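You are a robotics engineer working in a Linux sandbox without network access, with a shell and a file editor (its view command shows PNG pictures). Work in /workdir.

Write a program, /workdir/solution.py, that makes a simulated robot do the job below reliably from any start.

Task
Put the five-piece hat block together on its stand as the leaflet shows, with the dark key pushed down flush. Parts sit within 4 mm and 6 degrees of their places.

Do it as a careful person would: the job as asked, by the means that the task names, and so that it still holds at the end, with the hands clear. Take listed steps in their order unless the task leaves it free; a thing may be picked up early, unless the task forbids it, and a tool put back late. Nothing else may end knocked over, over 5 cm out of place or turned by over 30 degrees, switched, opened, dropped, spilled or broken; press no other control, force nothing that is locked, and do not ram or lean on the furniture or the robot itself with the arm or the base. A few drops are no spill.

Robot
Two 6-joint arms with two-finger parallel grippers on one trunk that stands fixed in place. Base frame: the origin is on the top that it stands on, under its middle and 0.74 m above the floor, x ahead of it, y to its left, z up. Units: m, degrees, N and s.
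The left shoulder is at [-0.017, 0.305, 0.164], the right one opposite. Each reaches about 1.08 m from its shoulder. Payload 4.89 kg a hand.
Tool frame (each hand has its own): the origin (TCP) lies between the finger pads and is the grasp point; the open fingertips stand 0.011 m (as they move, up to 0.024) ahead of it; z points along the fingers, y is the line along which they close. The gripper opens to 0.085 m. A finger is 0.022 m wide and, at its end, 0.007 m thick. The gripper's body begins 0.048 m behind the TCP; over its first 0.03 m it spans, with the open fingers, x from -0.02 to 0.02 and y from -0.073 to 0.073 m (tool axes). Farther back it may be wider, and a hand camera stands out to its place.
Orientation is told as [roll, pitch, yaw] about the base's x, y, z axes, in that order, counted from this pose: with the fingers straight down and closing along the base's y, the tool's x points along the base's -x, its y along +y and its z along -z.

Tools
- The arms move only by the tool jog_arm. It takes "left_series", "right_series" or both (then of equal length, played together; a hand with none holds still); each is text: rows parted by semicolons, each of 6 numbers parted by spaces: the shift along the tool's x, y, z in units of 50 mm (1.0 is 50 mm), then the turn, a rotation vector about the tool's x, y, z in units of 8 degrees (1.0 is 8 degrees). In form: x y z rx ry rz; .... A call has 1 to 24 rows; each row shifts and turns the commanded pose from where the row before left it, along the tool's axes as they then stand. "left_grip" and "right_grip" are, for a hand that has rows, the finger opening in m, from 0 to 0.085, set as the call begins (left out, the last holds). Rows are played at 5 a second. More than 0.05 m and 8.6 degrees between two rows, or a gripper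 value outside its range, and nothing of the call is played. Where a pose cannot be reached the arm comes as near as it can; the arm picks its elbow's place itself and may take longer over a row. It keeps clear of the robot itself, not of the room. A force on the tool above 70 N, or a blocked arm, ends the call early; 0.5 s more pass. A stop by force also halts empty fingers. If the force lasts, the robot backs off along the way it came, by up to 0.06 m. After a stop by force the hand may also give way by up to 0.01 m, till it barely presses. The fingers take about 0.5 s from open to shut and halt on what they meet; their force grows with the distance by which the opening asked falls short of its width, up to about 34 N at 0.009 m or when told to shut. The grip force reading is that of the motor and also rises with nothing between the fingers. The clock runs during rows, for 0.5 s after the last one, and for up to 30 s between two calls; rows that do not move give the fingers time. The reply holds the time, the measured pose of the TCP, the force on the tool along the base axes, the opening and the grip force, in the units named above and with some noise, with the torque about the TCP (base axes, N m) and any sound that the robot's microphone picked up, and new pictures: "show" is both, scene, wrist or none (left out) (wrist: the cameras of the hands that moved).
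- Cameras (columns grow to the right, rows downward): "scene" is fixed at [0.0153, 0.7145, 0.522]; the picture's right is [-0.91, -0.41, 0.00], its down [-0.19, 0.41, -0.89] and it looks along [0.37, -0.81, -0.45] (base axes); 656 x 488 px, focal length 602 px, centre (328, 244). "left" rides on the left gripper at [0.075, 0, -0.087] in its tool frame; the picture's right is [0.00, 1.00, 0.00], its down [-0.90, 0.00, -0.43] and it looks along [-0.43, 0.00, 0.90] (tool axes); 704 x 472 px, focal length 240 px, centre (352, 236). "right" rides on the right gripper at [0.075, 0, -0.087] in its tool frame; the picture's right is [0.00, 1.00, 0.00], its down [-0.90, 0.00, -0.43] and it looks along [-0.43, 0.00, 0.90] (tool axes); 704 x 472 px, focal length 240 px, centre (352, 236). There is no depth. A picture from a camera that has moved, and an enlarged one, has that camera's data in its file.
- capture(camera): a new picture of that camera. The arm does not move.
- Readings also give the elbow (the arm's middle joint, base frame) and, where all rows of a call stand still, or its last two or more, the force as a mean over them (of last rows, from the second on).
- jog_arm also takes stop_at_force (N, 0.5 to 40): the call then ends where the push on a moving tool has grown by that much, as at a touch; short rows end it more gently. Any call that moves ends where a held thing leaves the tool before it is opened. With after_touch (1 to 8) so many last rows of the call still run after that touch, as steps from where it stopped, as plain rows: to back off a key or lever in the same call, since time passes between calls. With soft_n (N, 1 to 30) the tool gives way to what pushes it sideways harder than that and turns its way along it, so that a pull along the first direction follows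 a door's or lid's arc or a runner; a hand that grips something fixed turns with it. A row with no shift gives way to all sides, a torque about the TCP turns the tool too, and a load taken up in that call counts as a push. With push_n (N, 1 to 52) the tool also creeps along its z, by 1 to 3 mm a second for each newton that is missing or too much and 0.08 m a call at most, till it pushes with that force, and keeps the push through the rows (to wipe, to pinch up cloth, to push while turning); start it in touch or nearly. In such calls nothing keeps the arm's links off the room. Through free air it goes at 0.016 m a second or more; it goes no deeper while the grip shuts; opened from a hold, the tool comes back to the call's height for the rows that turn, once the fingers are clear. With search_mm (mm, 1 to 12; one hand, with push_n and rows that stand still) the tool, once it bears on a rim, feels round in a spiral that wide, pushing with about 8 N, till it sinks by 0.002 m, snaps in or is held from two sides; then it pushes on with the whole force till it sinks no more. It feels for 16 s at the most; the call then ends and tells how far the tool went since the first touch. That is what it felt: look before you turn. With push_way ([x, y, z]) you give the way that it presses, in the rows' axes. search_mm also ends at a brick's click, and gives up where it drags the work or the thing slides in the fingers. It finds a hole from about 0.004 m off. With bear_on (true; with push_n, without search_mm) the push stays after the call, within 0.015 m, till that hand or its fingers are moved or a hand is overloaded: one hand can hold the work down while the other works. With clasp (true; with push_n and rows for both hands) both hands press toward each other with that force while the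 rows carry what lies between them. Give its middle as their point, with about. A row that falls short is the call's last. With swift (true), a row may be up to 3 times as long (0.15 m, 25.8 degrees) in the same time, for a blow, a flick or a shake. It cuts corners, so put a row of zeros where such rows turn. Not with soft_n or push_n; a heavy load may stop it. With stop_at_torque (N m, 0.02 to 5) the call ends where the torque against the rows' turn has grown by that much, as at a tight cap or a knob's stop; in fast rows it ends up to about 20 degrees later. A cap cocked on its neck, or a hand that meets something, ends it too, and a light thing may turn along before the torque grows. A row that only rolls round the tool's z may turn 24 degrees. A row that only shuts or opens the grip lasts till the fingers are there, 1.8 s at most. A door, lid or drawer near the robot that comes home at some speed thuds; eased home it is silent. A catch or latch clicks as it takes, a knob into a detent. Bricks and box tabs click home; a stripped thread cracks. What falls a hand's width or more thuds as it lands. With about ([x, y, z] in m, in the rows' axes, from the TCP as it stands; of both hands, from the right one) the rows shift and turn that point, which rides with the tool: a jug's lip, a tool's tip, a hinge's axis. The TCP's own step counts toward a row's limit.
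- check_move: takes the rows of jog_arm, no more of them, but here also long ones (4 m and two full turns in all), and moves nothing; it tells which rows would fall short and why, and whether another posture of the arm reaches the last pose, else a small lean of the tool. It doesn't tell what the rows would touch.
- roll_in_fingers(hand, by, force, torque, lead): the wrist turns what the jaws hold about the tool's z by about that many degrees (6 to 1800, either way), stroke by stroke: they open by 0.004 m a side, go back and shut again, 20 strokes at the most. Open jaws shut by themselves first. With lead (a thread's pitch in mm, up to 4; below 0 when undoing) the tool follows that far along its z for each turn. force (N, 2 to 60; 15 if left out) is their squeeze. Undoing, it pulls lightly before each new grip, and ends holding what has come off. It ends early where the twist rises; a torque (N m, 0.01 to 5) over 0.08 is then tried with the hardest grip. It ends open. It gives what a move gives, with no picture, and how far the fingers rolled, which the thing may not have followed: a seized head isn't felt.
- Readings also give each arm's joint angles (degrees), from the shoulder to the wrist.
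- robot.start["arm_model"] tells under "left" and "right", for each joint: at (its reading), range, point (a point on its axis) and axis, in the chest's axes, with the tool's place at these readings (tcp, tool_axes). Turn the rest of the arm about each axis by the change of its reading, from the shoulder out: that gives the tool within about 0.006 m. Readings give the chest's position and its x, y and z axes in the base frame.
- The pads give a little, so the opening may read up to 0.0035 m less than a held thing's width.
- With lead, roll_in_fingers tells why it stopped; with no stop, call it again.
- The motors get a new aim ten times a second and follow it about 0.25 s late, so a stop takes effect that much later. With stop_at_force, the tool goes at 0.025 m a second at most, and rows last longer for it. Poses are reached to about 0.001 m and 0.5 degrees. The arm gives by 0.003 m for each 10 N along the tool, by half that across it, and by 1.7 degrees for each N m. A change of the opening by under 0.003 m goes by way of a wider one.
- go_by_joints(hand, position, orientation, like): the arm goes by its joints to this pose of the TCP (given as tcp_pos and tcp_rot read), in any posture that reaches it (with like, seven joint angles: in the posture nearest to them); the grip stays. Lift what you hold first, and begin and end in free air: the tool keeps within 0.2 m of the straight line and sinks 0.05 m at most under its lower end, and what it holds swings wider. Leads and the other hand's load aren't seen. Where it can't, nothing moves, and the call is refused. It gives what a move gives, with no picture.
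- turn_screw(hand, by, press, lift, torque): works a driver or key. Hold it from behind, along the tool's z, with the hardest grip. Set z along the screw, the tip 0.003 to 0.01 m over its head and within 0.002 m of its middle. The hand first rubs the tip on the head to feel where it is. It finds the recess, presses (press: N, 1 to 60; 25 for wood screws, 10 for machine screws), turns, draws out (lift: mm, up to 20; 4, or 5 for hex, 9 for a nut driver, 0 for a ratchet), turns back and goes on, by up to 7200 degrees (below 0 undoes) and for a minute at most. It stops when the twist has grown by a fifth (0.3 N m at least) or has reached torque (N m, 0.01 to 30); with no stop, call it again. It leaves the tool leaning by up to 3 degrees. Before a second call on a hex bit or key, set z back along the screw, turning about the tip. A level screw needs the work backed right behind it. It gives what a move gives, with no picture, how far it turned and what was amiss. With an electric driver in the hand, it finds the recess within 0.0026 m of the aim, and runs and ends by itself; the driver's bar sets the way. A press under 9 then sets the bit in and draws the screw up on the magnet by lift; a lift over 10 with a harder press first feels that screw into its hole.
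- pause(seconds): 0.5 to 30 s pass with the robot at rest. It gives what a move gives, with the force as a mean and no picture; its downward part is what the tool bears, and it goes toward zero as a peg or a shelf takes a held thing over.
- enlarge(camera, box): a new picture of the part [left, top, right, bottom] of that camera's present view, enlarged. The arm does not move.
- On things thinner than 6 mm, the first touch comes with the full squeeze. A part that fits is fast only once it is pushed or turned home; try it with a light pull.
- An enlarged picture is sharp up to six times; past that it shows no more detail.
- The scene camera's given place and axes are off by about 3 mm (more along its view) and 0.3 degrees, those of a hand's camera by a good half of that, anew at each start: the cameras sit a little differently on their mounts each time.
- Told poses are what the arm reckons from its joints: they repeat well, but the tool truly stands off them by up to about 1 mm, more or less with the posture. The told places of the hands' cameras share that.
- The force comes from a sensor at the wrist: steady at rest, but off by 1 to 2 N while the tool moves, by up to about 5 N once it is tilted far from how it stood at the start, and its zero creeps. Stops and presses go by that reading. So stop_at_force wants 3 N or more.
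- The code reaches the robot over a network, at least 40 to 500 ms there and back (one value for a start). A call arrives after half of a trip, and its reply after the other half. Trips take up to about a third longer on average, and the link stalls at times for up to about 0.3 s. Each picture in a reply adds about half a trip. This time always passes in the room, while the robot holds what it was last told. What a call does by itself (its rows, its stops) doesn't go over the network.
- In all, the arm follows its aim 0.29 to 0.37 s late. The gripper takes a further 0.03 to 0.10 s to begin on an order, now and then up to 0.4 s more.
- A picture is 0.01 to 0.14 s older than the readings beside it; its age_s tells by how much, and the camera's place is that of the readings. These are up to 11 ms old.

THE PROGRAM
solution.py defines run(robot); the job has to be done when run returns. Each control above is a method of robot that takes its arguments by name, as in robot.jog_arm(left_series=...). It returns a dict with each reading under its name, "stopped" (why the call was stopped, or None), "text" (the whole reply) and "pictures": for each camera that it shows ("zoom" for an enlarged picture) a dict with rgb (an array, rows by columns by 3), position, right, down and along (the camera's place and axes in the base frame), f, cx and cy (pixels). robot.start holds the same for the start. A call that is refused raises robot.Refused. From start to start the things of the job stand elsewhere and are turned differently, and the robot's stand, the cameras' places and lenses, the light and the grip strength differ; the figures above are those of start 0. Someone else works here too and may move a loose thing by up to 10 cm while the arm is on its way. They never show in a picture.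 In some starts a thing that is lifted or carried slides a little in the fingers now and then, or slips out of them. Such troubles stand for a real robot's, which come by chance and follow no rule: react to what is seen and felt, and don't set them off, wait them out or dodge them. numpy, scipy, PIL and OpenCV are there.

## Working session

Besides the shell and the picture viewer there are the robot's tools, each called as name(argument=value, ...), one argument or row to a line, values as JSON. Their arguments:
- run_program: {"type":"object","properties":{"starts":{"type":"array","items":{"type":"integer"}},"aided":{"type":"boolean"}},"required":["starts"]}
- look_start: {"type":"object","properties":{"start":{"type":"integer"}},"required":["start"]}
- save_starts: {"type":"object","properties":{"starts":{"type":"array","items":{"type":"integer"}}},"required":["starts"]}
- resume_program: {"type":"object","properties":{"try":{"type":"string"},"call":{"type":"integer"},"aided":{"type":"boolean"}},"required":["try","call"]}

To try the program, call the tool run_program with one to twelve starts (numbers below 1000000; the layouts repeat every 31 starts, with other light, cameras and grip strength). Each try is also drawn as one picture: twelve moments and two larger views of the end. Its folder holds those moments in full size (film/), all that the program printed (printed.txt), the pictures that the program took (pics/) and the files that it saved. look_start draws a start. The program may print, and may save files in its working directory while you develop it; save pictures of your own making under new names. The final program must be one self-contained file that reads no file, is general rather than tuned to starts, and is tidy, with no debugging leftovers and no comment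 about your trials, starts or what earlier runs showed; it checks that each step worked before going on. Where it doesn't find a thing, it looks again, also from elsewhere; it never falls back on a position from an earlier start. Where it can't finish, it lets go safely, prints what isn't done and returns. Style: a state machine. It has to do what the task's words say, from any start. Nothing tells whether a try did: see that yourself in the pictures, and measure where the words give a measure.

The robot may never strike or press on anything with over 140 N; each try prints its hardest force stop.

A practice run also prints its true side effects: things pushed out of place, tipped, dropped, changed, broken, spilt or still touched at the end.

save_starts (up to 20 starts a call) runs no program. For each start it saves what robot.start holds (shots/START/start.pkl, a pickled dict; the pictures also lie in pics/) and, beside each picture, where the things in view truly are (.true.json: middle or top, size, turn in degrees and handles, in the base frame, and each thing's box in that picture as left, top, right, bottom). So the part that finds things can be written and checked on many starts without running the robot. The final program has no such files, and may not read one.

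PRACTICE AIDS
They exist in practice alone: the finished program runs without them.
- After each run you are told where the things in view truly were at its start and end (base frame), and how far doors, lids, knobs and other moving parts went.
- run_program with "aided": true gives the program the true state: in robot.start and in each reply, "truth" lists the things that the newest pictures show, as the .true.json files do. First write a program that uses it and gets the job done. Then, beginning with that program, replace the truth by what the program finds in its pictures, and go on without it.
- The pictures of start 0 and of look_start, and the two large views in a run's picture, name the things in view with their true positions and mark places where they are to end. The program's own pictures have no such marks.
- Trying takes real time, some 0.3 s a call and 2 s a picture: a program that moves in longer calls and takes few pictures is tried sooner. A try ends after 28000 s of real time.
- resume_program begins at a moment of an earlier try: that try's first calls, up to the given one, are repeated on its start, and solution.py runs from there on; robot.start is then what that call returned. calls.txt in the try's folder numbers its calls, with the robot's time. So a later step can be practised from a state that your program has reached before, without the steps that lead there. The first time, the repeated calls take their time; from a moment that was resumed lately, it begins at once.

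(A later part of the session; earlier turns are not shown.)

```bash
cd /workdir && sed -n 1,260p src/h_job.py
```

```text
# ---------------------------------------------------------------------------------------------
# The job
# ---------------------------------------------------------------------------------------------

CLOSE_REACHES = (4, 3, 2, 1.5, 1, 0.7, 0.5)
CONFIRMED = 0.3         # the share of a thing's edges that a picture must show where they should be
SURE = 0.42
MOST_SETBACKS, MOST_TRANSFERS = 20, 40


class Job:
    """The state machine. Each state is a method that returns the next state, or None at the end."""

    def __init__(self, robot):
        self.robot, self.cell = robot, Cell(robot)
        self.parts = [Part(shape) for shape in (PEG, COLLAR, SHORT, SHORT, LONG, LONG, KEY)]
        peg, collar, *pieces, key = self.parts
        self.leaflet, self.stand = Part(LEAFLET), Part(STAND)
        self.cell.things = [self.leaflet, self.stand, *pieces[2:], Part(PIECE_BOARD), Part(COLLAR_BOARD), collar, *pieces[:2], key, peg]
        self.transfer = None
        self.setbacks = self.transfers = 0

    def run(self):
        state = self.find
        while state:
            try:
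                state = state()
            except (Setback, self.robot.Refused) as why:
                print(f"Setback: {why}")
                self.setbacks += 1
                state = None if state == self.finish else self.recover if self.setbacks < MOST_SETBACKS else self.finish
        left = [part.shape.name for part in self.parts if part.seat is None]
        print(f"Not done, still to be put in place: {', '.join(left)}." if left else "The hat block is together.")

    # -- Looking ------------------------------------------------------------------------------

    @property
    def known(self):
        return self.cell.besides(None)

    @property
    def seated(self):
        return [part for part in self.parts if part.seat is not None]

    def look(self, arms, spots, distance, earlier, keep_base=False, around=None):
        """A new view of the spots by whichever arm gets the best one, as a list of one or none."""
        offers = [(*self.cell.viewpoint(arm, spots, distance, earlier, keep_base), arm) for arm in arms]
        route, _, arm = max(offers, key=lambda offer: offer[1])
        if route is None:
            return []
        arm.travel(route)
        arm.rest(1)
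        return [self.cell.picture(arm, around)]

    def look_closely(self, arm, part, count):
        views, corners = [], apply(part.pose, part.shape.skin)
        around = np.vstack([corners + 0.012 * way for way in (*np.eye(3), *-np.eye(3))])
        for _ in range(count):
            views += self.look([arm], corners[::len(corners) // 12 + 1], 0.14 + 1.2 * part.shape.radius, views, around=around)
        return views

    def measure(self, freedom, views, **options):
        """Fit things to the views. What is on the stand goes along with it, unless it is fitted by itself."""
        riders = [part for part in self.seated if part not in freedom] if self.stand in freedom else []
        quality = fit(freedom, views, self.known, riders=riders, **options)
        for part in self.seated:
            part.seat = inverse(self.stand.pose) @ part.pose
        return quality

    def lose(self, thing):
        print(f"The {thing.shape.name} is not where it was.")
        thing.lose()
        for part in self.seated if thing is self.stand else ():
            part.pose = None

    def confirm(self, views):
        """Give up the places of the things that should show in the views and do not. True if all do."""
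        gone = []
        for thing in self.known:
            trial = Part(thing.shape, thing.pose)
            share, length = fit({trial: (KNOWN,)}, views, [other for other in self.known if other is not thing], CLOSE_REACHES)[trial]
            if length > 4 * thing.shape.radius and share < CONFIRMED and not (thing.shape is PEG and thing.seat is not None):
                gone.append(thing)
        for thing in gone:
            if thing.pose is not None:
                self.lose(thing)
        return not gone

    def rise(self, arm, height):
        """Lift the hand straight up till all of it is above the height."""
        lift = height - lowest_of(carried_balls(arm.pose, hand_balls(arm.width)))
        if lift > 0.005:
            arm.line(shift(z=lift) @ arm.pose, step=0.035)

    def review(self):
        """Look over the things again from above."""
        views, spots = [], np.array([thing.centre for thing in self.known if thing in (self.stand, *self.parts)])
        self.cell.ceiling = 0.14
        for arm in self.cell.arms:
            self.rise(arm, self.cell.ceiling + 0.05)
        for _ in range(4 if len(spots) else 0):
            views += self.look(self.cell.arms, spots, 0.3, views, keep_base=True)
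        self.confirm(views)
        return self.find

    def find(self):
        """Look from more and more sides until every thing that has no known place is found."""
        cell, views = self.cell, []
        table = np.mgrid[0:0.66:0.05, -0.5:0.51:0.05, 0.04:0.05].reshape(3, -1).T
        table = table[np.hypot(table[:, 0] - SHOULDER[0], np.abs(table[:, 1]) + SHOULDER[1]) > 0.12]
        for attempt in range(5):
            missing = [thing for thing in cell.things if thing.pose is None and thing.seat is None]
            if not missing or (attempt > 1 and all(thing.shape in BOARDS for thing in missing)):
                break
            cell.ceiling = 0.28 if self.leaflet.pose is None else 0.14
            for arm in cell.arms:
                self.rise(arm, cell.ceiling + 0.05)
            spots = table
            if attempt < 2 and all(thing.last_seen is not None for thing in missing):
                spots = table[cdist(table[:, :2], [thing.last_seen[:2, 3] for thing in missing]).min(1) < 0.2 + 0.1 * attempt]
            keep_base = attempt < 3 and any(thing.shape.height > 0.1 for thing in missing)
            for _ in range(4 if views or spots is not table else 9):
                views += self.look(cell.arms, spots, 0.42 if spots is table and not attempt else 0.33, views, keep_base)
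            for thing in missing:
                pose, merit = Search(views, self.known).best(thing.shape, spots.min(0) - 0.05, spots.max(0) + 0.05)
                if thing in self.parts and 0.1 < merit < SURE:
                    pose, merit = self.follow_hint(Part(thing.shape, pose), keep_base)
                thing.pose = pose if merit > CONFIRMED + 0.03 else None
                if thing is self.stand and thing.pose is not None and self.seated:
                    thing.pose = min((thing.pose @ twin for twin in STAND.twins), key=lambda pose: gap(pose, thing.last_seen)[1])
                    for part in self.seated:
                        part.pose = thing.pose @ part.seat
                    self.measure({thing: (FLAT,)}, views)
        missing = [thing.shape.name for thing in (self.leaflet, self.stand, *self.parts) if thing.pose is None]
        if missing:
            raise Setback(f"not found: {', '.join(missing)}")
        cell.ceiling = 0.0
        return self.choose

    def follow_hint(self, hint, keep_base):
        """Search again, in enlarged pictures, where a part may be."""
        views, reach = [], hint.shape.radius + 0.03
        for _ in range(3):
            views += self.look(self.cell.arms, hint.centre[None], 0.25, views, keep_base, hint.centre + reach * sphere_directions(20))
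        return Search(views, self.known).best(hint.shape, hint.centre - reach, hint.centre + reach) if views else (None, 0)

    # -- One part after the other -------------------------------------------------------------

    def seats_for(self, part):
        """The free seats for the part, as (pose, pose on the stand)."""
        if part.shape is PEG:
            seats = [shift(z=HOLE_FLOOR) @ turn("z", heading) for heading in range(0, 360, 30)]
        elif part.shape in (COLLAR, KEY):
            seats = [shift(z=RIM if part.shape is COLLAR else PLATEAU)]
        else:
            taken = [other.seat for other in self.seated if other.shape is part.shape and other is not part]
            seats = [shift(z=PLATEAU) @ side for side in (np.eye(4), HALF_TURN) if all(gap(side, seat)[1] > 90 for seat in taken)]
        return [(self.stand.pose @ seat, seat) for seat in seats]

    def misfit(self, part):
        """How far the part is from the nearest of its seats, in mm and degrees."""
        poses = [part.pose @ twin for twin in part.shape.twins]
        distance, angle = min((gap(pose, goal, part.shape.centre) for pose in poses for goal, _ in self.seats_for(part)),
                              key=lambda both: both[0] + both[1] * MM)
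        return distance / MM, min(map(tilt_of, poses)) if part.shape is PEG else angle

    def in_place(self, part):
        distance, angle = self.misfit(part)
        return distance < 3 and angle < 4.5

    def arms_for(self, part):
        return self.cell.arms if part.centre[1] > 0.03 else self.cell.arms[::-1]

    def plan(self, planner, part, *details):
        """A move by the nearer arm, else by the other one, while the idle arm waits in a berth."""
        cell = self.cell
        for posture, arm in itertools.product((OWN_SIDE, TURNED_BACK), self.arms_for(part)):
            idle = cell.other(arm)
            berth = cell.berth(idle, posture)
            with arm.supposed_at(cell.berth(arm)), idle.supposed_at(berth):
                move = planner(cell, arm, part, *details)
            if move:
                move.berth = berth
                return move
        return None

    def advance(self, part, depth=2):
        """The part's next move: to its seat, else to a spot from which it gets there in fewer steps."""
        def leads_on(steps):
            def useful(option):
                with supposing({part: option.goal}):
                    return self.advance(part, steps) is not None
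            return useful

        if lies_flat(part):
            return self.plan(plan_tipping, part)
        move = self.plan(plan_transfer, part, self.seats_for(part))
        if move is None and depth > 0:
            move = self.plan(plan_transfer, part, free_spots(self.cell, part, np.eye(4)), leads_on(0))
        if move is None and depth > 1 and tilt_of(part.pose) > 45:
            spots = free_spots(self.cell, part, levelled(part.pose[:3, :3]))
            move = self.plan(plan_transfer, part, spots, leads_on(part.shape is not PEG))
        return move

    def make_room(self, part):
        """A transfer that takes away something that keeps the part from its seat, or None."""
        later = self.parts[self.parts.index(part):]
        others = [other for other in self.parts if other is not part and (other.seat is None or other in later)]
        in_the_way = sorted(others, key=lambda other: -np.linalg.norm(other.centre - part.centre))

        def gets_on(poses):
            with supposing(dict.fromkeys(in_the_way) | poses):
                return self.advance(part) is not None

        if not gets_on({}):
            return None
        for other in list(in_the_way):
            if gets_on({other: other.pose}):
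                in_the_way.remove(other)
        for other in in_the_way[::-1]:
            if lies_flat(other):
                return self.plan(plan_tipping, other)
            for attitude in (np.eye(4), levelled(other.pose[:3, :3]))[:1 + (tilt_of(other.pose) > 45)]:
                spots = free_spots(self.cell, other, attitude)
                move = self.plan(plan_transfer, other, spots, lambda option: gets_on({option.part: option.goal}))
                if move:
                    return move
        return None

    def choose(self):
        """Plan the next transfer for the leaflet's next part, and look closely at what is to be taken."""
        loose = [part for part in self.parts if part.seat is None]
        if not loose or self.transfers >= MOST_TRANSFERS:
            return self.finish
        due = [part for part in loose if part.shape is loose[0].shape]
        ways = itertools.chain((self.advance(part, depth) for depth in (0, 2) for part in due), map(self.make_room, due))
        self.transfer = next(filter(None, ways), None)
        if self.transfer is None:
            print(f"There is no way to take the {due[0].shape.name}.")
            return self.finish
        return self.prepare

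    def prepare(self):
        """Measure the part from close by, and plan its move again."""
        cell, move = self.cell, self.transfer
        arm, part = move.arm, move.part
        self.transfers += 1
        cell.park(cell.other(arm), move.berth)
        if not self.inspect(arm, part):
            return self.find
        if not isinstance(move, Transfer):
            self.transfer = plan_tipping(cell, arm, part)
        elif move.seat is None:
            self.transfer = plan_transfer(cell, arm, part, [(move.goal, None)])
        elif self.in_place(part):
            part.seat = inverse(self.stand.pose) @ part.pose
            return self.choose
        else:
```

```bash
cd /workdir && sed -n 260,510p src/h_job.py; cat dev/log.py build.py ed.py lg.sh
```

```text
        else:
            self.transfer = plan_transfer(cell, arm, part, self.seats_for(part))
        return self.approach if self.transfer else self.choose

    def inspect(self, arm, part):
        """Measure a loose part from close by. False if it or another thing is no longer in its place."""
        views = self.look_closely(arm, part, 2 if tilt_of(part.pose) < 20 else 3)
        if not views:
            return True
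        share, _ = self.measure({part: (FREE,)}, views)[part]
        if share < CONFIRMED + 0.03:
            self.lose(part)
            return False
        return self.confirm([self.cell.picture(arm)])

    def approach(self):
        """Go to the part and see that it is still there."""
        cell, move = self.cell, self.transfer
        arm, part = move.arm, move.part
        arm.rest(3, grip=move.opening)
        cell.go(arm, move.hover)
        arm.rest(1)
        before = Part(part.shape, part.pose)
        view = cell.picture(arm, apply(part.pose, part.shape.corners))
        share, _ = self.measure({part: (KNOWN,)}, [view], reaches=CLOSE_REACHES)[part]
        if share < CONFIRMED or not part.like(before, 0.006, 8):
            self.lose(part)
            return self.find
        return {Transfer: self.take, Tipping: self.tip_up, Shove: self.shove}[type(move)]

    def shove(self):
        """Push a lying long piece along by its foot."""
        shove = self.transfer
        arm, part = shove.arm, shove.part
        if arm.line(shove.tool(-0.012), step=0.006, stop_at_force=6):
            raise Setback("the fingers met something on the way to the long piece")
        arm.line(shove.tool(shove.distance), step=0.004, stop_at_force=12)
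        travel = max(0, (arm.pose - shove.tool(0))[:3, 3] @ part.pose[:3, 2])
        arm.play([shove.tool(travel - 0.008)] + [shift(z=height) @ shove.tool(travel - 0.008) for height in (0.01, 0.04, 0.07)])
        part.pose = shove.tool(travel) @ inverse(shove.tool(0)) @ part.pose
        return self.choose

    def tip_up(self):
        """Roll a long piece onto its foot, and look for it anew."""
        tipping = self.transfer
        arm, part = tipping.arm, tipping.part
        stopped = arm.line(tipping.tool(0, -0.008), step=0.006, stop_at_force=6)
        if stopped or not arm.line(tipping.tool(0, 0.006), step=0.002, stop_at_force=4):
            raise Setback("the fingers did not find the long piece's side")
        touch = (arm.pose - tipping.tool(0))[:3, 3] @ part.pose[:3, 1] * -tipping.sense
        stopped = arm.play([tipping.tool(angle, touch) for angle in (0, 0, 0, *np.linspace(0, 75, 21))], push_n=26)
        arm.line(arm.pose @ shift(z=-0.02), step=0.002)
        arm.line(arm.pose @ shift(z=-0.07))
        if stopped:
            raise Setback("the long piece would not roll")
        part.pose = tipping.rolled(90)
        part.lose()
        return self.find

    def take(self):
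        """Grip the part and lift it."""
        transfer = self.transfer
        arm, part = transfer.arm, transfer.part
        pick = transfer.pick
        stopped = arm.line(pick, step=0.006, stop_at_force=6)
        if stopped and gap(arm.pose, pick)[0] > 0.005:
            raise Setback(f"the fingers met something on the way to the {part.shape.name}")
        arm.settle(arm.pose @ shift(z=-0.002) if stopped else pick)
        arm.rest(1, grip=transfer.thickness + 0.004)
        arm.rest(3, grip=0)
        if not -0.005 < arm.width - transfer.thickness < 0.004:
            raise Setback(f"the fingers did not get the {part.shape.name}")
        part.pose, part.seat = part.pose @ transfer.twin, None
        transfer.origin = part.pose
        arm.load, arm.grasp = part, inverse(arm.pose) @ pick @ transfer.grasp
        if arm.line(pose_of(transfer.lifted[:3, 3], arm.pose[:3, :3]), step=0.012):
            raise Setback(f"the {part.shape.name} did not come up")
        return self.carry

    def holds(self):
        return self.transfer.arm.width > self.transfer.thickness - 0.007

    def must_hold(self):
        if not self.holds():
            raise Setback(f"the {self.transfer.part.shape.name} slipped out")

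    def carry(self):
        """Bring the part above its goal, or above another one if it now sits wrongly for that."""
        cell, transfer = self.cell, self.transfer
        arm, part = transfer.arm, transfer.part
        self.must_hold()
        goals = [(transfer.goal, transfer.seat), *(self.seats_for(part) if transfer.seat is not None else ())]
        for transfer.goal, transfer.seat in goals + free_spots(cell, part, levelled(part.pose[:3, :3])):
            if can_put(cell, transfer, arm.grasp):
                cell.go(arm, transfer.entry(arm.grasp)[0])
                return self.put
        raise Setback(f"there is no place for the {part.shape.name}")

    def aim(self):
        """See, in one picture, how the part sits in the fingers and where its goal is."""
        transfer = self.transfer
        arm, part = transfer.arm, transfer.part
        arm.rest(1)
        self.must_hold()
        around = apply(part.pose, part.shape.corners)
        if transfer.seat is not None:
            around = np.vstack([around, apply(self.stand.pose, STAND.corners)])
        view = self.cell.picture(arm, around)
        part.pose = slid_pose(part, arm.pose, view, self.known)
        freedom = {part: (IN_FINGERS, hanging(arm.pose))} | ({} if transfer.seat is None else {self.stand: (STILL,)})
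        quality = self.measure(freedom, [view], reaches=(6, 5, *CLOSE_REACHES, 0.5))
        arm.grasp = inverse(arm.pose) @ part.pose
        for thing, (share, length) in quality.items():
            if share < CONFIRMED and length > thing.shape.radius:
                raise Setback(f"the {thing.shape.name} is not seen where it should be")
        if transfer.seat is not None:
            transfer.goal = self.stand.pose @ transfer.seat

    def put(self):
        """Aim the part and lower it by touch, till it is felt to be in its place."""
        transfer = self.transfer
        arm, part = transfer.arm, transfer.part
        for _ in range(3):
            self.aim()
            if not can_put(self.cell, transfer, arm.grasp):
                return self.carry
            if arm.line(transfer.entry(arm.grasp)[1], step=0.006, stop_at_force=6):
                raise Setback(f"the {part.shape.name} met something above its place")
            self.aim()
            if self.lower():
                self.must_hold()
                return self.release
            arm.line(shift(z=transfer.entry(arm.grasp)[1][2, 3] - arm.pose[2, 3]) @ arm.pose, step=0.008)
        raise Setback(f"the {part.shape.name} would not go in")

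    def lower(self):
        """Take the part the last of the way. True if it went down far enough."""
        transfer = self.transfer
        arm, part = transfer.arm, transfer.part

        def height():
            return part.pose[2, 3] - transfer.goal[2, 3]

        for pose in transfer.entry(arm.grasp)[1:]:
            if arm.line(pose, step=0.004, stop_at_force=8):
                return False
            arm.settle(pose)
        end = -0.008 if transfer.seat is None else LET_GO_ABOVE.get(part.shape, -0.008)
        arm.line(shift(z=end - height()) @ arm.pose, step=0.002, stop_at_force=6, soft_n=4)
        if transfer.seat is None:
            return True
        if part.shape is PEG and height() > 0.005:
            arm.rest(5, push_n=12, search_mm=5, push_way=(-arm.pose[2, :3]).tolist())
        return height() < DEEP_ENOUGH.get(part.shape, 0.004)

    def let_go(self, arm):
        """Open the fingers a little and draw the hand back."""
        arm.rest(3, grip=arm.width + 0.012)
        arm.load = arm.grasp = None
        away = self.cell.backed_off(arm, arm.pose, -arm.pose[:3, 2], (0.07, 0.1, 0.14))
        arm.line(arm.pose @ shift(z=-0.07) if away is None else away, step=0.015)

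    def release(self):
        transfer = self.transfer
        arm, part = transfer.arm, transfer.part
        self.let_go(arm)
        if transfer.seat is not None and part.shape is KEY:
            return self.press
        part.pose = shift(z=transfer.goal[2, 3] - part.pose[2, 3]) @ part.pose
        if transfer.seat is None:
            return self.review if transfer.given_up else self.choose
        part.seat = inverse(self.stand.pose) @ part.pose
        return self.check

    def press(self):
        """Push the key down with the shut fingers, and feel whether it is flush."""
        arm, key, goal = self.transfer.arm, self.transfer.part, self.transfer.goal
        arm.rest(3, grip=0)
        flush = goal[2, 3] + KEY.height + fingertip(0)
        down = pose_of((*goal[:2, 3], flush)) @ turn("z", heading_of(arm.pose) + 180) @ FINGERS_DOWN
        above = shift(z=key.pose[2, 3] - goal[2, 3] + 0.012) @ down
        arm.line(above)
        arm.line(shift(z=-0.004) @ down, step=0.004, stop_at_force=8)
        for force in (25, 45):
            arm.rest(10, push_n=force)
            proud = arm.pose[2, 3] - flush
            if proud < 0.0015:
                break
        arm.line(shift(z=0.015) @ above)
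        key.pose = shift(z=max(proud, 0)) @ goal
        key.seat = inverse(self.stand.pose) @ key.pose
        return self.check

    def check(self):
        """Measure what is on the stand. A part that is out of place counts as loose again."""
        arm = self.transfer.arm
        arm.rest(3, grip=WIDE_OPEN)
        views = self.look_closely(arm, self.stand, 2)
        freedom = {self.stand: (FLAT,)} | {part: (SEATED,) for part in self.seated}
        quality = self.measure(freedom, views, reaches=(*CLOSE_REACHES, 0.5))
        for thing, (share, length) in quality.items():
            if share < CONFIRMED and length > 3 * thing.shape.radius:
                self.lose(thing)
                return self.review
        for part in self.seated:
            if not self.in_place(part):
                print(f"The {part.shape.name} is not quite in its place.")
                part.seat = None
        return self.choose if self.confirm([self.cell.picture(arm)]) else self.find

    def recover(self):
        """Back off. A part that is still held goes to a free spot; then the table is looked over."""
        transfer = self.transfer
        if transfer is None:
            return self.review
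        arm, part = transfer.arm, transfer.part
        arm.rest(2)
        if arm.load and self.holds():
            lifted = self.cell.backed_off(arm, arm.pose, UP, (0.02, 0.045, 0.08, 0.13), slack=0.02)
            arm.line(shift(z=0.1) @ arm.pose if lifted is None else lifted, step=0.012)
            transfer.goal, transfer.seat, transfer.given_up = transfer.origin, None, True
            return self.carry
        if arm.load:
            arm.load = arm.grasp = None
            self.lose(part)
            self.let_go(arm)
        elif not self.cell.is_free(arm, arm.joints):
            self.let_go(arm)
        arm.rest(3, grip=WIDE_OPEN)
        return self.review

    def finish(self):
        """Put down what is still held and take the hands away."""
        for arm in self.cell.arms:
            if arm.load:
                arm.line(shift(z=-arm.load.lowest - 0.005) @ arm.pose, step=0.004, stop_at_force=6)
                self.let_go(arm)
            self.cell.park(arm)
        return None


def run(robot):
    Job(robot).run()
# ---- dev logging
import pickle,time,functools,warnings
warnings.filterwarnings('ignore',message='Gimbal')
LOG=[]; FITS=[]; T0=time.time()
def _wrap(owner,name,after,before=None):
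    f=getattr(owner,name) if not isinstance(owner,dict) else owner[name]
    @functools.wraps(f)
    def g(*a,**k):
        b=before(*a,**k) if before else None
        r=f(*a,**k); after(r,b,*a,**k); return r
    owner.__setitem__(name,g) if isinstance(owner,dict) else setattr(owner,name,g)
def _v(r,b,self,picture,balls): self.index=len(LOG); LOG.append((dict(picture),balls))
_wrap(View,'__init__',_v)
def P(T):
    e=Rotation.from_matrix(T[:3,:3]).as_euler('xyz',degrees=True)
    return '(%.1f %.1f %.1f|%.1f %.1f %.1f)'%(*(T[:3,3]*1000),*e)
OUT=open('log.txt','w')
def say(*a): print(*a,file=OUT,flush=True)
QUIET=[0]
def _fb(freedom,views,others=(),*a,**k): return [p.pose for p in freedom],[(o.shape.name,o.pose) for o in others if o not in freedom]
def _f(r,b,freedom,views,others=(),*a,**k):
    if QUIET[0]==2: CONF.extend('%s%.2f/%.1f'%(p.shape.name[:3],r[p][0],r[p][1]/p.shape.radius) for p in r if r[p][1]>2*p.shape.radius)
    if QUIET[0]: return
    FITS.append(dict(views=[v.index for v in views],parts=[(p.shape.name,s,p.pose,freedom[p]) for p,s in zip(freedom,b[0])],others=b[1],k={n:v for n,v in k.items() if n!='riders'}))
    say('  fit#%d'%(len(FITS)-1),[v.index for v in views])
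    for p,s in zip(freedom,b[0]):
        d=twist_between(s,p.pose,p.shape.centre)
        say('     %-6s q%.2f/%.2f'%(p.shape.name[:6],*r[p]),P(p.pose),'c',(p.centre*1000).round(1),'d',(d[:3]*1000).round(1),np.degrees(d[3:]).round(1))
_wrap(globals(),'fit',_f,_fb)
def _sb(*a,**k): QUIET[0]=1; return time.process_time()
def _s(r,b,self,shape,*a):
    QUIET[0]=0; say('  search',shape.name,len(self.views),None if r[0] is None else '%s %s m%.2f'%(P(r[0]),(apply(r[0],shape.centre)*1000).round(),r[1]),'%.1fs'%(time.process_time()-b))
_wrap(Search,'best',_s,_sb)
def _sl(r,b,part,tool,view,others):
    QUIET[0]=0; d=twist_between(inverse(tool)@part.pose,inverse(tool)@r,apply(inverse(part.pose),tool[:3,3]))
    if np.abs(d[:3]).max()>0.002 or np.abs(d[3:]).max()>0.03: say('  SLID',(d[:3]*1000).round(1),np.degrees(d[3:]).round(1),'%.1fs'%(time.process_time()-b))
_wrap(globals(),'slid_pose',_sl,_sb)
_fit=fit
def _cb(self,views): QUIET[0]=2; CONF.clear(); FITS.append(dict(views=[v.index for v in views],parts=[],others=[(o.shape.name,o.pose) for o in self.known],k={}))
def _c(r,b,*a): QUIET[0]=0; say('  confirm#%d'%(len(FITS)-1),r,' '.join(CONF))
CONF=[]
_wrap(Job,'confirm',_c,_cb)
_print=print
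def print(*a,**k):
    _print(*a,**k)
    if not k: say('!!',*a)
def _p(r,b,self,poses,grip=None,**o):
    if r or o or grip is not None: say('    play',self.hand,len(poses),o,'' if grip is None else 'grip %.3f'%grip,'->',r,'tcp',(self.pose[:3,3]*1000).round(1),'miss',((self.pose[:3,3]-poses[-1][:3,3])*1000).round(1),'F',self.force,'w',self.width)
_wrap(Arm,'play',_p)
def _pl(r,b,cell,arm,part,goals,*a): say('  plan',arm.hand,part.shape.name,len(goals),None if r is None else ('seat' if r.seat is not None else 'spot',P(r.pick),P(r.goal),'cost %.1f'%r.cost,r.opening),'%.1fs'%(time.process_time()-b))
_wrap(globals(),'plan_transfer',_pl,lambda *a:time.process_time())
for _n in [n for n in 'review find prepare choose approach take carry put release press check recover finish tip_up shove'.split() if hasattr(Job,n)]:
    _wrap(Job,_n,lambda *a,**k:None,lambda self,_n=_n:say('== %s  real %.0fs cpu %.0fs'%(_n,time.time()-T0,time.process_time())))
CALLS=[]
class Spy:
    def __init__(s,robot): s._r=robot; s.start=robot.start; s.Refused=robot.Refused; CALLS.append(('start',{},s._slim(robot.start)))
    def _slim(s,r):
        r=dict(r); r.pop('text',None)
        r['pictures']={c:dict(p,rgb=cv2.imencode('.png',p['rgb'])[1]) for c,p in r.get('pictures',{}).items()}
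        return r
    def __getattr__(s,name):
        def call(**k):
            try: r=getattr(s._r,name)(**k)
            except s.Refused as e: CALLS.append((name,k,str(e))); raise
            CALLS.append((name,k,s._slim(r)))
            if isinstance(r,dict) and r.get('sound'): say('    sound at call',len(CALLS)-1,r['sound'])
            return r
        return call
def _pp(r,b,self,poses,grip=None,**o):
    if r and 'as much as was asked' not in r: say('    call',len(CALLS)-1,'joints',self.joints)
_wrap(Arm,'play',_pp)
def _mark(self,n):
    t=self.transfer
    say('   at call',len(CALLS)-1)
    if n=='tip_up': say('TIP',t.arm.hand,t.side,t.lag,t.part.pose.round(5).tolist())
for _n in 'tip_up take put press recover choose'.split():
    _wrap(Job,_n,lambda *a,**k:None,lambda self,_n=_n:_mark(self,_n))
_run=run
def run(robot):
    try: _run(Spy(robot))
    except Exception:
        import traceback; say(traceback.format_exc()); _print('CRASH',traceback.format_exc()[-150:])
    finally:
        for p,b in LOG: p['rgb']=cv2.imencode('.png',p['rgb'])[1]
        pickle.dump((LOG,FITS),open('views.pkl','wb')); pickle.dump(CALLS,open('calls.pkl','wb'))
import sys,glob
# build.py [dev files...] -> solution.py ; lib.py always holds the plain concatenation
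src=''.join(open(f).read() for f in sorted(glob.glob('/workdir/src/*.py')))
open('/workdir/lib.py','w').write(src)
if sys.argv[1:]!=['lib']:
    open('/workdir/solution.py','w').write(src+''.join('\n\n'+open(f).read() for f in sys.argv[1:]))
def sub(f,a,b):
    f=f if '/' in f else '/workdir/src/'+f
    s=open(f).read(); assert s.count(a)==1,(f,s.count(a),a); open(f,'w').write(s.replace(a,b))
def between(f,a,b,new):
    """replace from the start of a up to the start of b (b None: the end)"""
    f=f if '/' in f else '/workdir/src/'+f
    s=open(f).read(); assert s.count(a)==1,(f,s.count(a),a); i=s.index(a); j=len(s) if b is None else s.index(b,i+1)
    open(f,'w').write(s[:i]+new+s[j:])
#!/bin/bash
sed -e 's/stopped in row \([0-9]*\) ([a-z]* hand): the force on the tool changed by as much as was asked; the commanded pose now lies on the row.s line, as far along as the tool got/TOUCH@\1/' -e "s/'stop_at_force'/saf/" -e 's/ c \[[^]]*\]//' -e 's/  */ /g' runs/$1/log.txt
```

```bash
cd /workdir && cat phys.py drops.py t2.py fake.py
```

```text
"""my own rough physics model of the table (from measured geometry), for trying recoveries offline"""
import os
os.environ['OMP_NUM_THREADS']='1'; os.environ['OPENBLAS_NUM_THREADS']='1'
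import mujoco,numpy as np
from lib import *
def hulls(shape):
    if shape is COLLAR:
        r=np.array([oval(95+d,81+d,z,24) for d,z in ((0,0),(12,0),(12,22),(10,24),(2,24),(0,22))])*MM
        return [r[:,np.arange(k,k+2)%24].reshape(-1,3) for k in range(24)]
    if shape is STAND:
        r=np.array([oval(94+d,80+d,z,24) for d,z in ((34,0),(34,18),(29,24),(0,24),(0,28),(-2,30))])*MM
        return [r[:3].reshape(-1,3),r[3:].reshape(-1,3)]
    if shape in BOARDS:
        a,b=shape.corners[:,:2].max(0)/MM
        return [np.vstack([oblong(a,b,0),oblong(a,b,8)])*MM]+([np.vstack([oblong(15,15,8),oblong(15,15,20)])*MM] if shape is COLLAR_BOARD else [])
    if shape is LEAFLET: return [np.vstack([shape.corners,oblong(97,210,0)*MM])]
    if shape is KEY:
        return [np.vstack([oblong(28.5,18.5,0),oblong(31.5,21.5,8),oblong(31.5,21.5,110)])*MM,np.vstack([oblong(6,24,0),oblong(6,27,8),oblong(6,27,110)])*MM]
    return [shape.corners]
class World:
    def __init__(s,shapes,poses,mu=0.36):
        s.shapes=shapes; assets=[]; bodies=[]
        for i,sh in enumerate(shapes):
            g=''
            if sh is PEG: g='<geom type="cylinder" size=".008 .024" pos="0 0 .024" density="8400" condim="6" friction="%f .005 .0002"/>'%mu
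            else:
                for k,h in enumerate(hulls(sh)):
                    assets.append('<mesh name="m%d_%d" vertex="%s"/>'%(i,k,' '.join('%.5f'%v for v in h.ravel())))
                    g+='<geom type="mesh" mesh="m%d_%d" density="%d"/>'%(i,k,60 if sh is LEAFLET else 550)
            if sh is STAND: g+='<geom name="peg" type="cylinder" size=".008 .012" pos="0 0 .042" contype="0" conaffinity="2" density="1"/>'
            bodies.append('<body name="b%d"><freejoint/>%s</body>'%(i,g))
        fing=''.join('<geom name="f%d" type="box" size=".011 .0035 .019" rgba=".1 .1 .1 1" contype="4" conaffinity="0"/><geom name="g%d" type="box" size=".011 .012 .012" rgba=".1 .1 .1 1" contype="4" conaffinity="0"/>'%(k,k) for k in (0,1))
        xml=f'''<mujoco><option timestep="0.002" cone="elliptic" impratio="5"><flag multiccd="enable"/></option>
        <default><geom friction="{mu} .005 .0001" solref=".006 1" conaffinity="5"/></default><asset>{''.join(assets)}</asset><worldbody>
        <geom type="box" size=".6 .55 .02" pos=".25 0 -.02"/><geom type="plane" size="3 3 .1" pos="0 0 -.74"/>
        <geom type="cylinder" size=".075 .1" pos=".06 -.42 .1"/><geom type="cylinder" size=".075 .1" pos=".06 .42 .1"/><geom type="cylinder" size=".045 .04" pos="0 0 .04"/>
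        {''.join(bodies)}
        <body name="hand" gravcomp="1" pos="0 0 2"><freejoint/><inertial pos="0 0 0" mass="1" diaginertia=".01 .01 .01"/>{fing}</body></worldbody></mujoco>'''
        s.m=mujoco.MjModel.from_xml_string(xml); s.d=mujoco.MjData(s.m); s.n=len(shapes); s.aim=shift(z=2); s.force=np.zeros(3)
        for i,p in enumerate(poses): s.set(i,p)
        s.set(s.n,s.aim); s.fingers(.085)
    def set(s,i,T,v=(0,0,0,0,0,0)):
        s.d.qpos[7*i:7*i+7]=np.r_[T[:3,3],Rotation.from_matrix(T[:3,:3]).as_quat(scalar_first=True)]; s.d.qvel[6*i:6*i+6]=v
    def get(s,i):
        q=s.d.qpos[7*i:7*i+7]; return pose_of(q[:3],Rotation.from_quat(q[3:],scalar_first=True).as_matrix())
    def fingers(s,w):
        for k,y in enumerate((1,-1)):
            s.m.geom('f%d'%k).pos=(0,y*(w/2+.0035),fingertip(w)-.019); s.m.geom('g%d'%k).pos=(0,y*(w/2+.015),fingertip(w)-.052)
        s.m.body_bvhadr[-1]=-1
    def peg(s,on): s.m.geom('peg').conaffinity=5 if on else 2
    def step(s,t,hand=False):
        i=s.n
        for _ in range(int(t/.002)):
            if hand:
                e=twist_between(s.get(i),s.aim); v=s.d.qvel[6*i:6*i+6]; R=s.get(i)[:3,:3]
                s.force=-10000*e[:3]
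                s.d.xfrc_applied[-1]=np.r_[10000*e[:3]-150*v[:3],100*e[3:]-1.5*R@v[3:]]
            else: s.d.xfrc_applied[-1]=0
            mujoco.mj_step(s.m,s.d)
    def settle(s,most=4):
        for k in range(int(most/.2)):
            s.step(.2)
            v=np.abs(s.d.qvel[:6*s.n].reshape(-1,6)); v=v[np.abs(s.d.qpos[0:7*s.n:7])<1.5]
            if k>1 and v[:,:3].max()<.003 and v[:,3:].max()<.06: break
def sketch(parts,size=380,box=(-.05,.7,-.56,.5),extra=()):
    """two painter's views of the parts"""
    col={PEG:(40,200,230),COLLAR:(40,60,110),SHORT:(90,170,220),LONG:(120,200,240),KEY:(50,50,90),STAND:(80,140,200),LEAFLET:(230,230,230)}
    out=[]
    for V in (turn('z',90)[:3,:3],(turn('x',-60)@turn('z',90))[:3,:3]):
        faces=[]; c=np.array([(box[0]+box[1])/2,(box[2]+box[3])/2,0]); k=size/(box[3]-box[2])
        for p in parts:
            if p.pose is None: continue
            for h in hulls(p.shape):
                X=(apply(p.pose,h)-c)@V.T; H=ConvexHull(X)
                for t,e in zip(H.simplices,H.equations):
                    if e[2]>0: faces.append((X[t,2].mean()-(9 if p.shape in BOARDS else 5-X[:,2].max() if p.shape is STAND else 0),X[t,:2],np.array(col.get(p.shape,(80,130,70)))*(.65+.35*(e[:3]@(.4,.3,.86)))))
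        im=np.full((int(size*(.72 if not out else .5)),size,3),170,np.uint8)
        for _,t,cc in sorted(faces,key=lambda f:f[0]): cv2.fillConvexPoly(im,np.int32((t*(k,-k)+(size/2,im.shape[0]*(.5 if not out else .6)))*8),cc.tolist(),cv2.LINE_8,3)
        out.append(im)
    return np.vstack(out)
def sheet(ims,out='v/m.png',cols=5):
    ims=list(ims)
    while len(ims)%cols: ims.append(ims[0]*0)
    cv2.imwrite(out,np.vstack([np.hstack(ims[i:i+cols]) for i in range(0,len(ims),cols)]))
"""samples where parts land when they leave the fingers on their way; saves the scenes"""
from t2 import *
from phys import *
import lib
def record(n):
    T=scene(n); robot=fake.Fake(n); job=Job(robot); cell=job.cell; robot.job=job
    for th in cell.things:
        m=[p for p in T if p.shape is th.shape]
        if m: th.pose=m[0].pose; T.remove(m[0])
    if any(p.pose is None for p in job.parts) or job.leaflet.pose is None or any(lies_flat(p) for p in job.parts): return []
    for arm in cell.arms: job.rise(arm,0.33)
    paths=[]; play=Arm.play
    def spy(arm,poses,grip=None,**o):
        if arm.load and not o and grip is None and gap(arm.pose,poses[-1])[0]>.005:
            if not paths or paths[-1][3] is not job.transfer: paths.append((cell.things.index(arm.load),[(t.pose,t.seat) for t in cell.things],[],job.transfer))
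            paths[-1][2].extend(p@arm.grasp for p in poses)
        return play(arm,poses,grip,**o)
    Arm.play=spy; lib.print=lambda *a:0
    try: job.run()
    finally: Arm.play=play
    return [p[:3] for p in paths]
ORDER=[t.shape for t in Job(fake.Fake(0)).cell.things]
def world(state):
    W=World(ORDER,[shift(3+i*.5,3,-.73) if p is None or (ORDER[i] is PEG and s is not None) else p for i,(p,s) in enumerate(state)])
    W.peg(state[-1][1] is not None); return W
if __name__=='__main__':
    rng=np.random.default_rng(int(sys.argv[1])); out=[]
    for n in map(int,sys.argv[2:]):
        for i,state,path in record(n):
            W=world(state); q0=W.d.qpos.copy()
            for rep in range(6 if ORDER[i] is LONG else 4):
                k=rng.integers(2,len(path)); W.d.qpos[:]=q0; W.d.qvel[:]=0
                W.set(i,path[k],np.r_[(path[k]-path[k-1])[:3,3]/.2,rng.normal(size=3)*.7]); W.settle()
                new=[(p if p is None or (ORDER[j] is PEG and s is not None) else W.get(j),s) for j,(p,s) in enumerate(state)]
                out.append((n,i,new,state))
        print(n,len(out),flush=True)
    pickle.dump(out,open('v/drops%s.pkl'%sys.argv[1],'wb'))
# runs the whole state machine offline: true poses, kinematic robot, seeing stubbed out
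import sys,time,os
os.environ['OMP_NUM_THREADS']='1'; os.environ['OPENBLAS_NUM_THREADS']='1'
from ds import *
import fake,lib
FIX=json.load(open('/workdir/fix.json'))
def scene(s):
    T=truth_parts(s)
    for name,c,e in FIX.get(str(s),[]):
        m=[p for p in T if p.shape.name==name]; p=min(m,key=lambda p:np.linalg.norm(p.centre*1000-c)) if m else None
        if p is None or np.linalg.norm(p.centre*1000-c)>30: p=Part(SHAPES[name]); T.append(p)
        else: c=p.centre*1000
        R=turn('xyz',*e); p.pose=pose_of(np.array(c)/1000-apply(R,p.shape.centre))@R
    for p in T:
        if p.shape in (SHORT,LONG,KEY,PEG) and p.lowest<0: p.pose=shift(z=-p.lowest)@p.pose
    return T
class V:
    def __init__(s,arm): s.eye=(arm.pose@CAMERA)[:3,3]
    def shows(s,p): return np.ones(len(p),bool)
def stub(m):
    m.fit=lambda freedom,*a,**k:{p:(0.8,1.0) for p in freedom}
    m.Cell.picture=lambda self,arm,around=None:V(arm)
    m.slid_pose=lambda part,*a:part.pose
stub(lib)
def trial(s,T=None):
    robot=fake.Fake(s); job=Job(robot); cell=job.cell; T=T or scene(s); robot.job=job; out=[]
    for th in cell.things:
        m=[p for p in T if p.shape is th.shape]
        if m: th.pose=m[0].pose; T.remove(m[0])
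    if job.leaflet.pose is None: job.leaflet.pose=shift(0.6,0.06)
    job.parts=[p for p in job.parts if p.pose is not None]; cell.things=[p for p in cell.things if p.pose is not None]
    for arm in cell.arms: job.rise(arm,0.33)
    take=job.take
    def t():
        tr=job.transfer; out.append('%s:%s%s%.0f'%(tr.part.shape.name[:3],tr.arm.hand[0],'' if tr.seat is not None else '*' if tilt_of(tr.goal)<5 else '~',tr.cost)); return take()
    tip=job.tip_up
    def tp():
        tr=job.transfer; out.append('tip:%s'%tr.arm.hand[0]); tr.arm.play([tr.tool(0,-.03),*map(tr.tool,range(0,76,5))]); tr.arm.line(tr.arm.pose@shift(z=-.09)); tr.part.pose=tr.rolled(tilt_of(tr.part.pose)); return job.choose
    job.tip_up=tp
    job.take=t; lib.print=lambda *a:out.append('['+' '.join(map(str,a))[:60]+']') if 'together' not in a[0] else None
    t0=time.time(); job.run(); print(s,' '.join(out),'%.0fs %d calls'%(time.time()-t0,robot.calls),flush=True); return job
if __name__=='__main__':
    for s in map(int,sys.argv[1:]) if sys.argv[1:] else range(31): trial(s)
"""kinematic stand-in for the robot, for checking plans offline"""
import pickle,json,numpy as np,lib
from lib import *
class Refused(Exception): pass
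class Fake:
    Refused=Refused
    def __init__(s,n):
        s.start=pickle.load(open(f'/workdir/shots/{n}/start.pkl','rb')); s.r=dict(s.start); s.calls=0
        s.T={h:pose_of(s.r[h+'_tcp_pos'])@turn('xyz',*s.r[h+'_tcp_rot'])@FINGERS_DOWN for h in HANDS}
    def jog_arm(s,**k):
        s.calls+=1
        s.r['stopped']=None
        for h in HANDS:
            if h+'_series' in k:
                rows=[np.array(r.split(),float) for r in k[h+'_series'].split(';')]; assert 1<=len(rows)<=24
                for r in rows:
                    assert np.linalg.norm(r[:3])<=1 and np.linalg.norm(r[3:])*8<=8.6,r
                    s.T[h]=s.T[h]@pose_of(r[:3]*.05,Rotation.from_rotvec(r[3:]*8,degrees=True).as_matrix())
                tr=s.job.transfer
                if 'soft_n' in k and tr.arm.load:
                    deep=tr.goal[2,3]-(s.T[h]@tr.arm.grasp)[2,3]
                    if deep>0: s.T[h]=shift(z=deep)@s.T[h]; s.r['stopped']='touch'
                s.r[h+'_tcp_pos']=s.T[h][:3,3]; s.r[h+'_tcp_rot']=Rotation.from_matrix((s.T[h]@inverse(FINGERS_DOWN))[:3,:3]).as_euler('xyz',degrees=True)
                s.r[h+'_joint angles']=np.insert(Kinematics(h).joints(s.T[h])[0],2,0)
                if h+'_grip' in k:
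                    w=k[h+'_grip']; tr=s.job.transfer
                    s.r[h+'_width']=tr.thickness if w==0 and tr and tr.part.seat is None else w
        return dict(s.r)
    def capture(s,camera):
        p=dict(s.start['pictures'][camera]); C=s.T[camera]@CAMERA
        p['right'],p['down'],p['along'],p['position']=C[:3].T
        return {'pictures':{camera:p}}
    def enlarge(s,camera,box):
        return {'pictures':{'zoom':s.capture(camera)['pictures'][camera]}}
```

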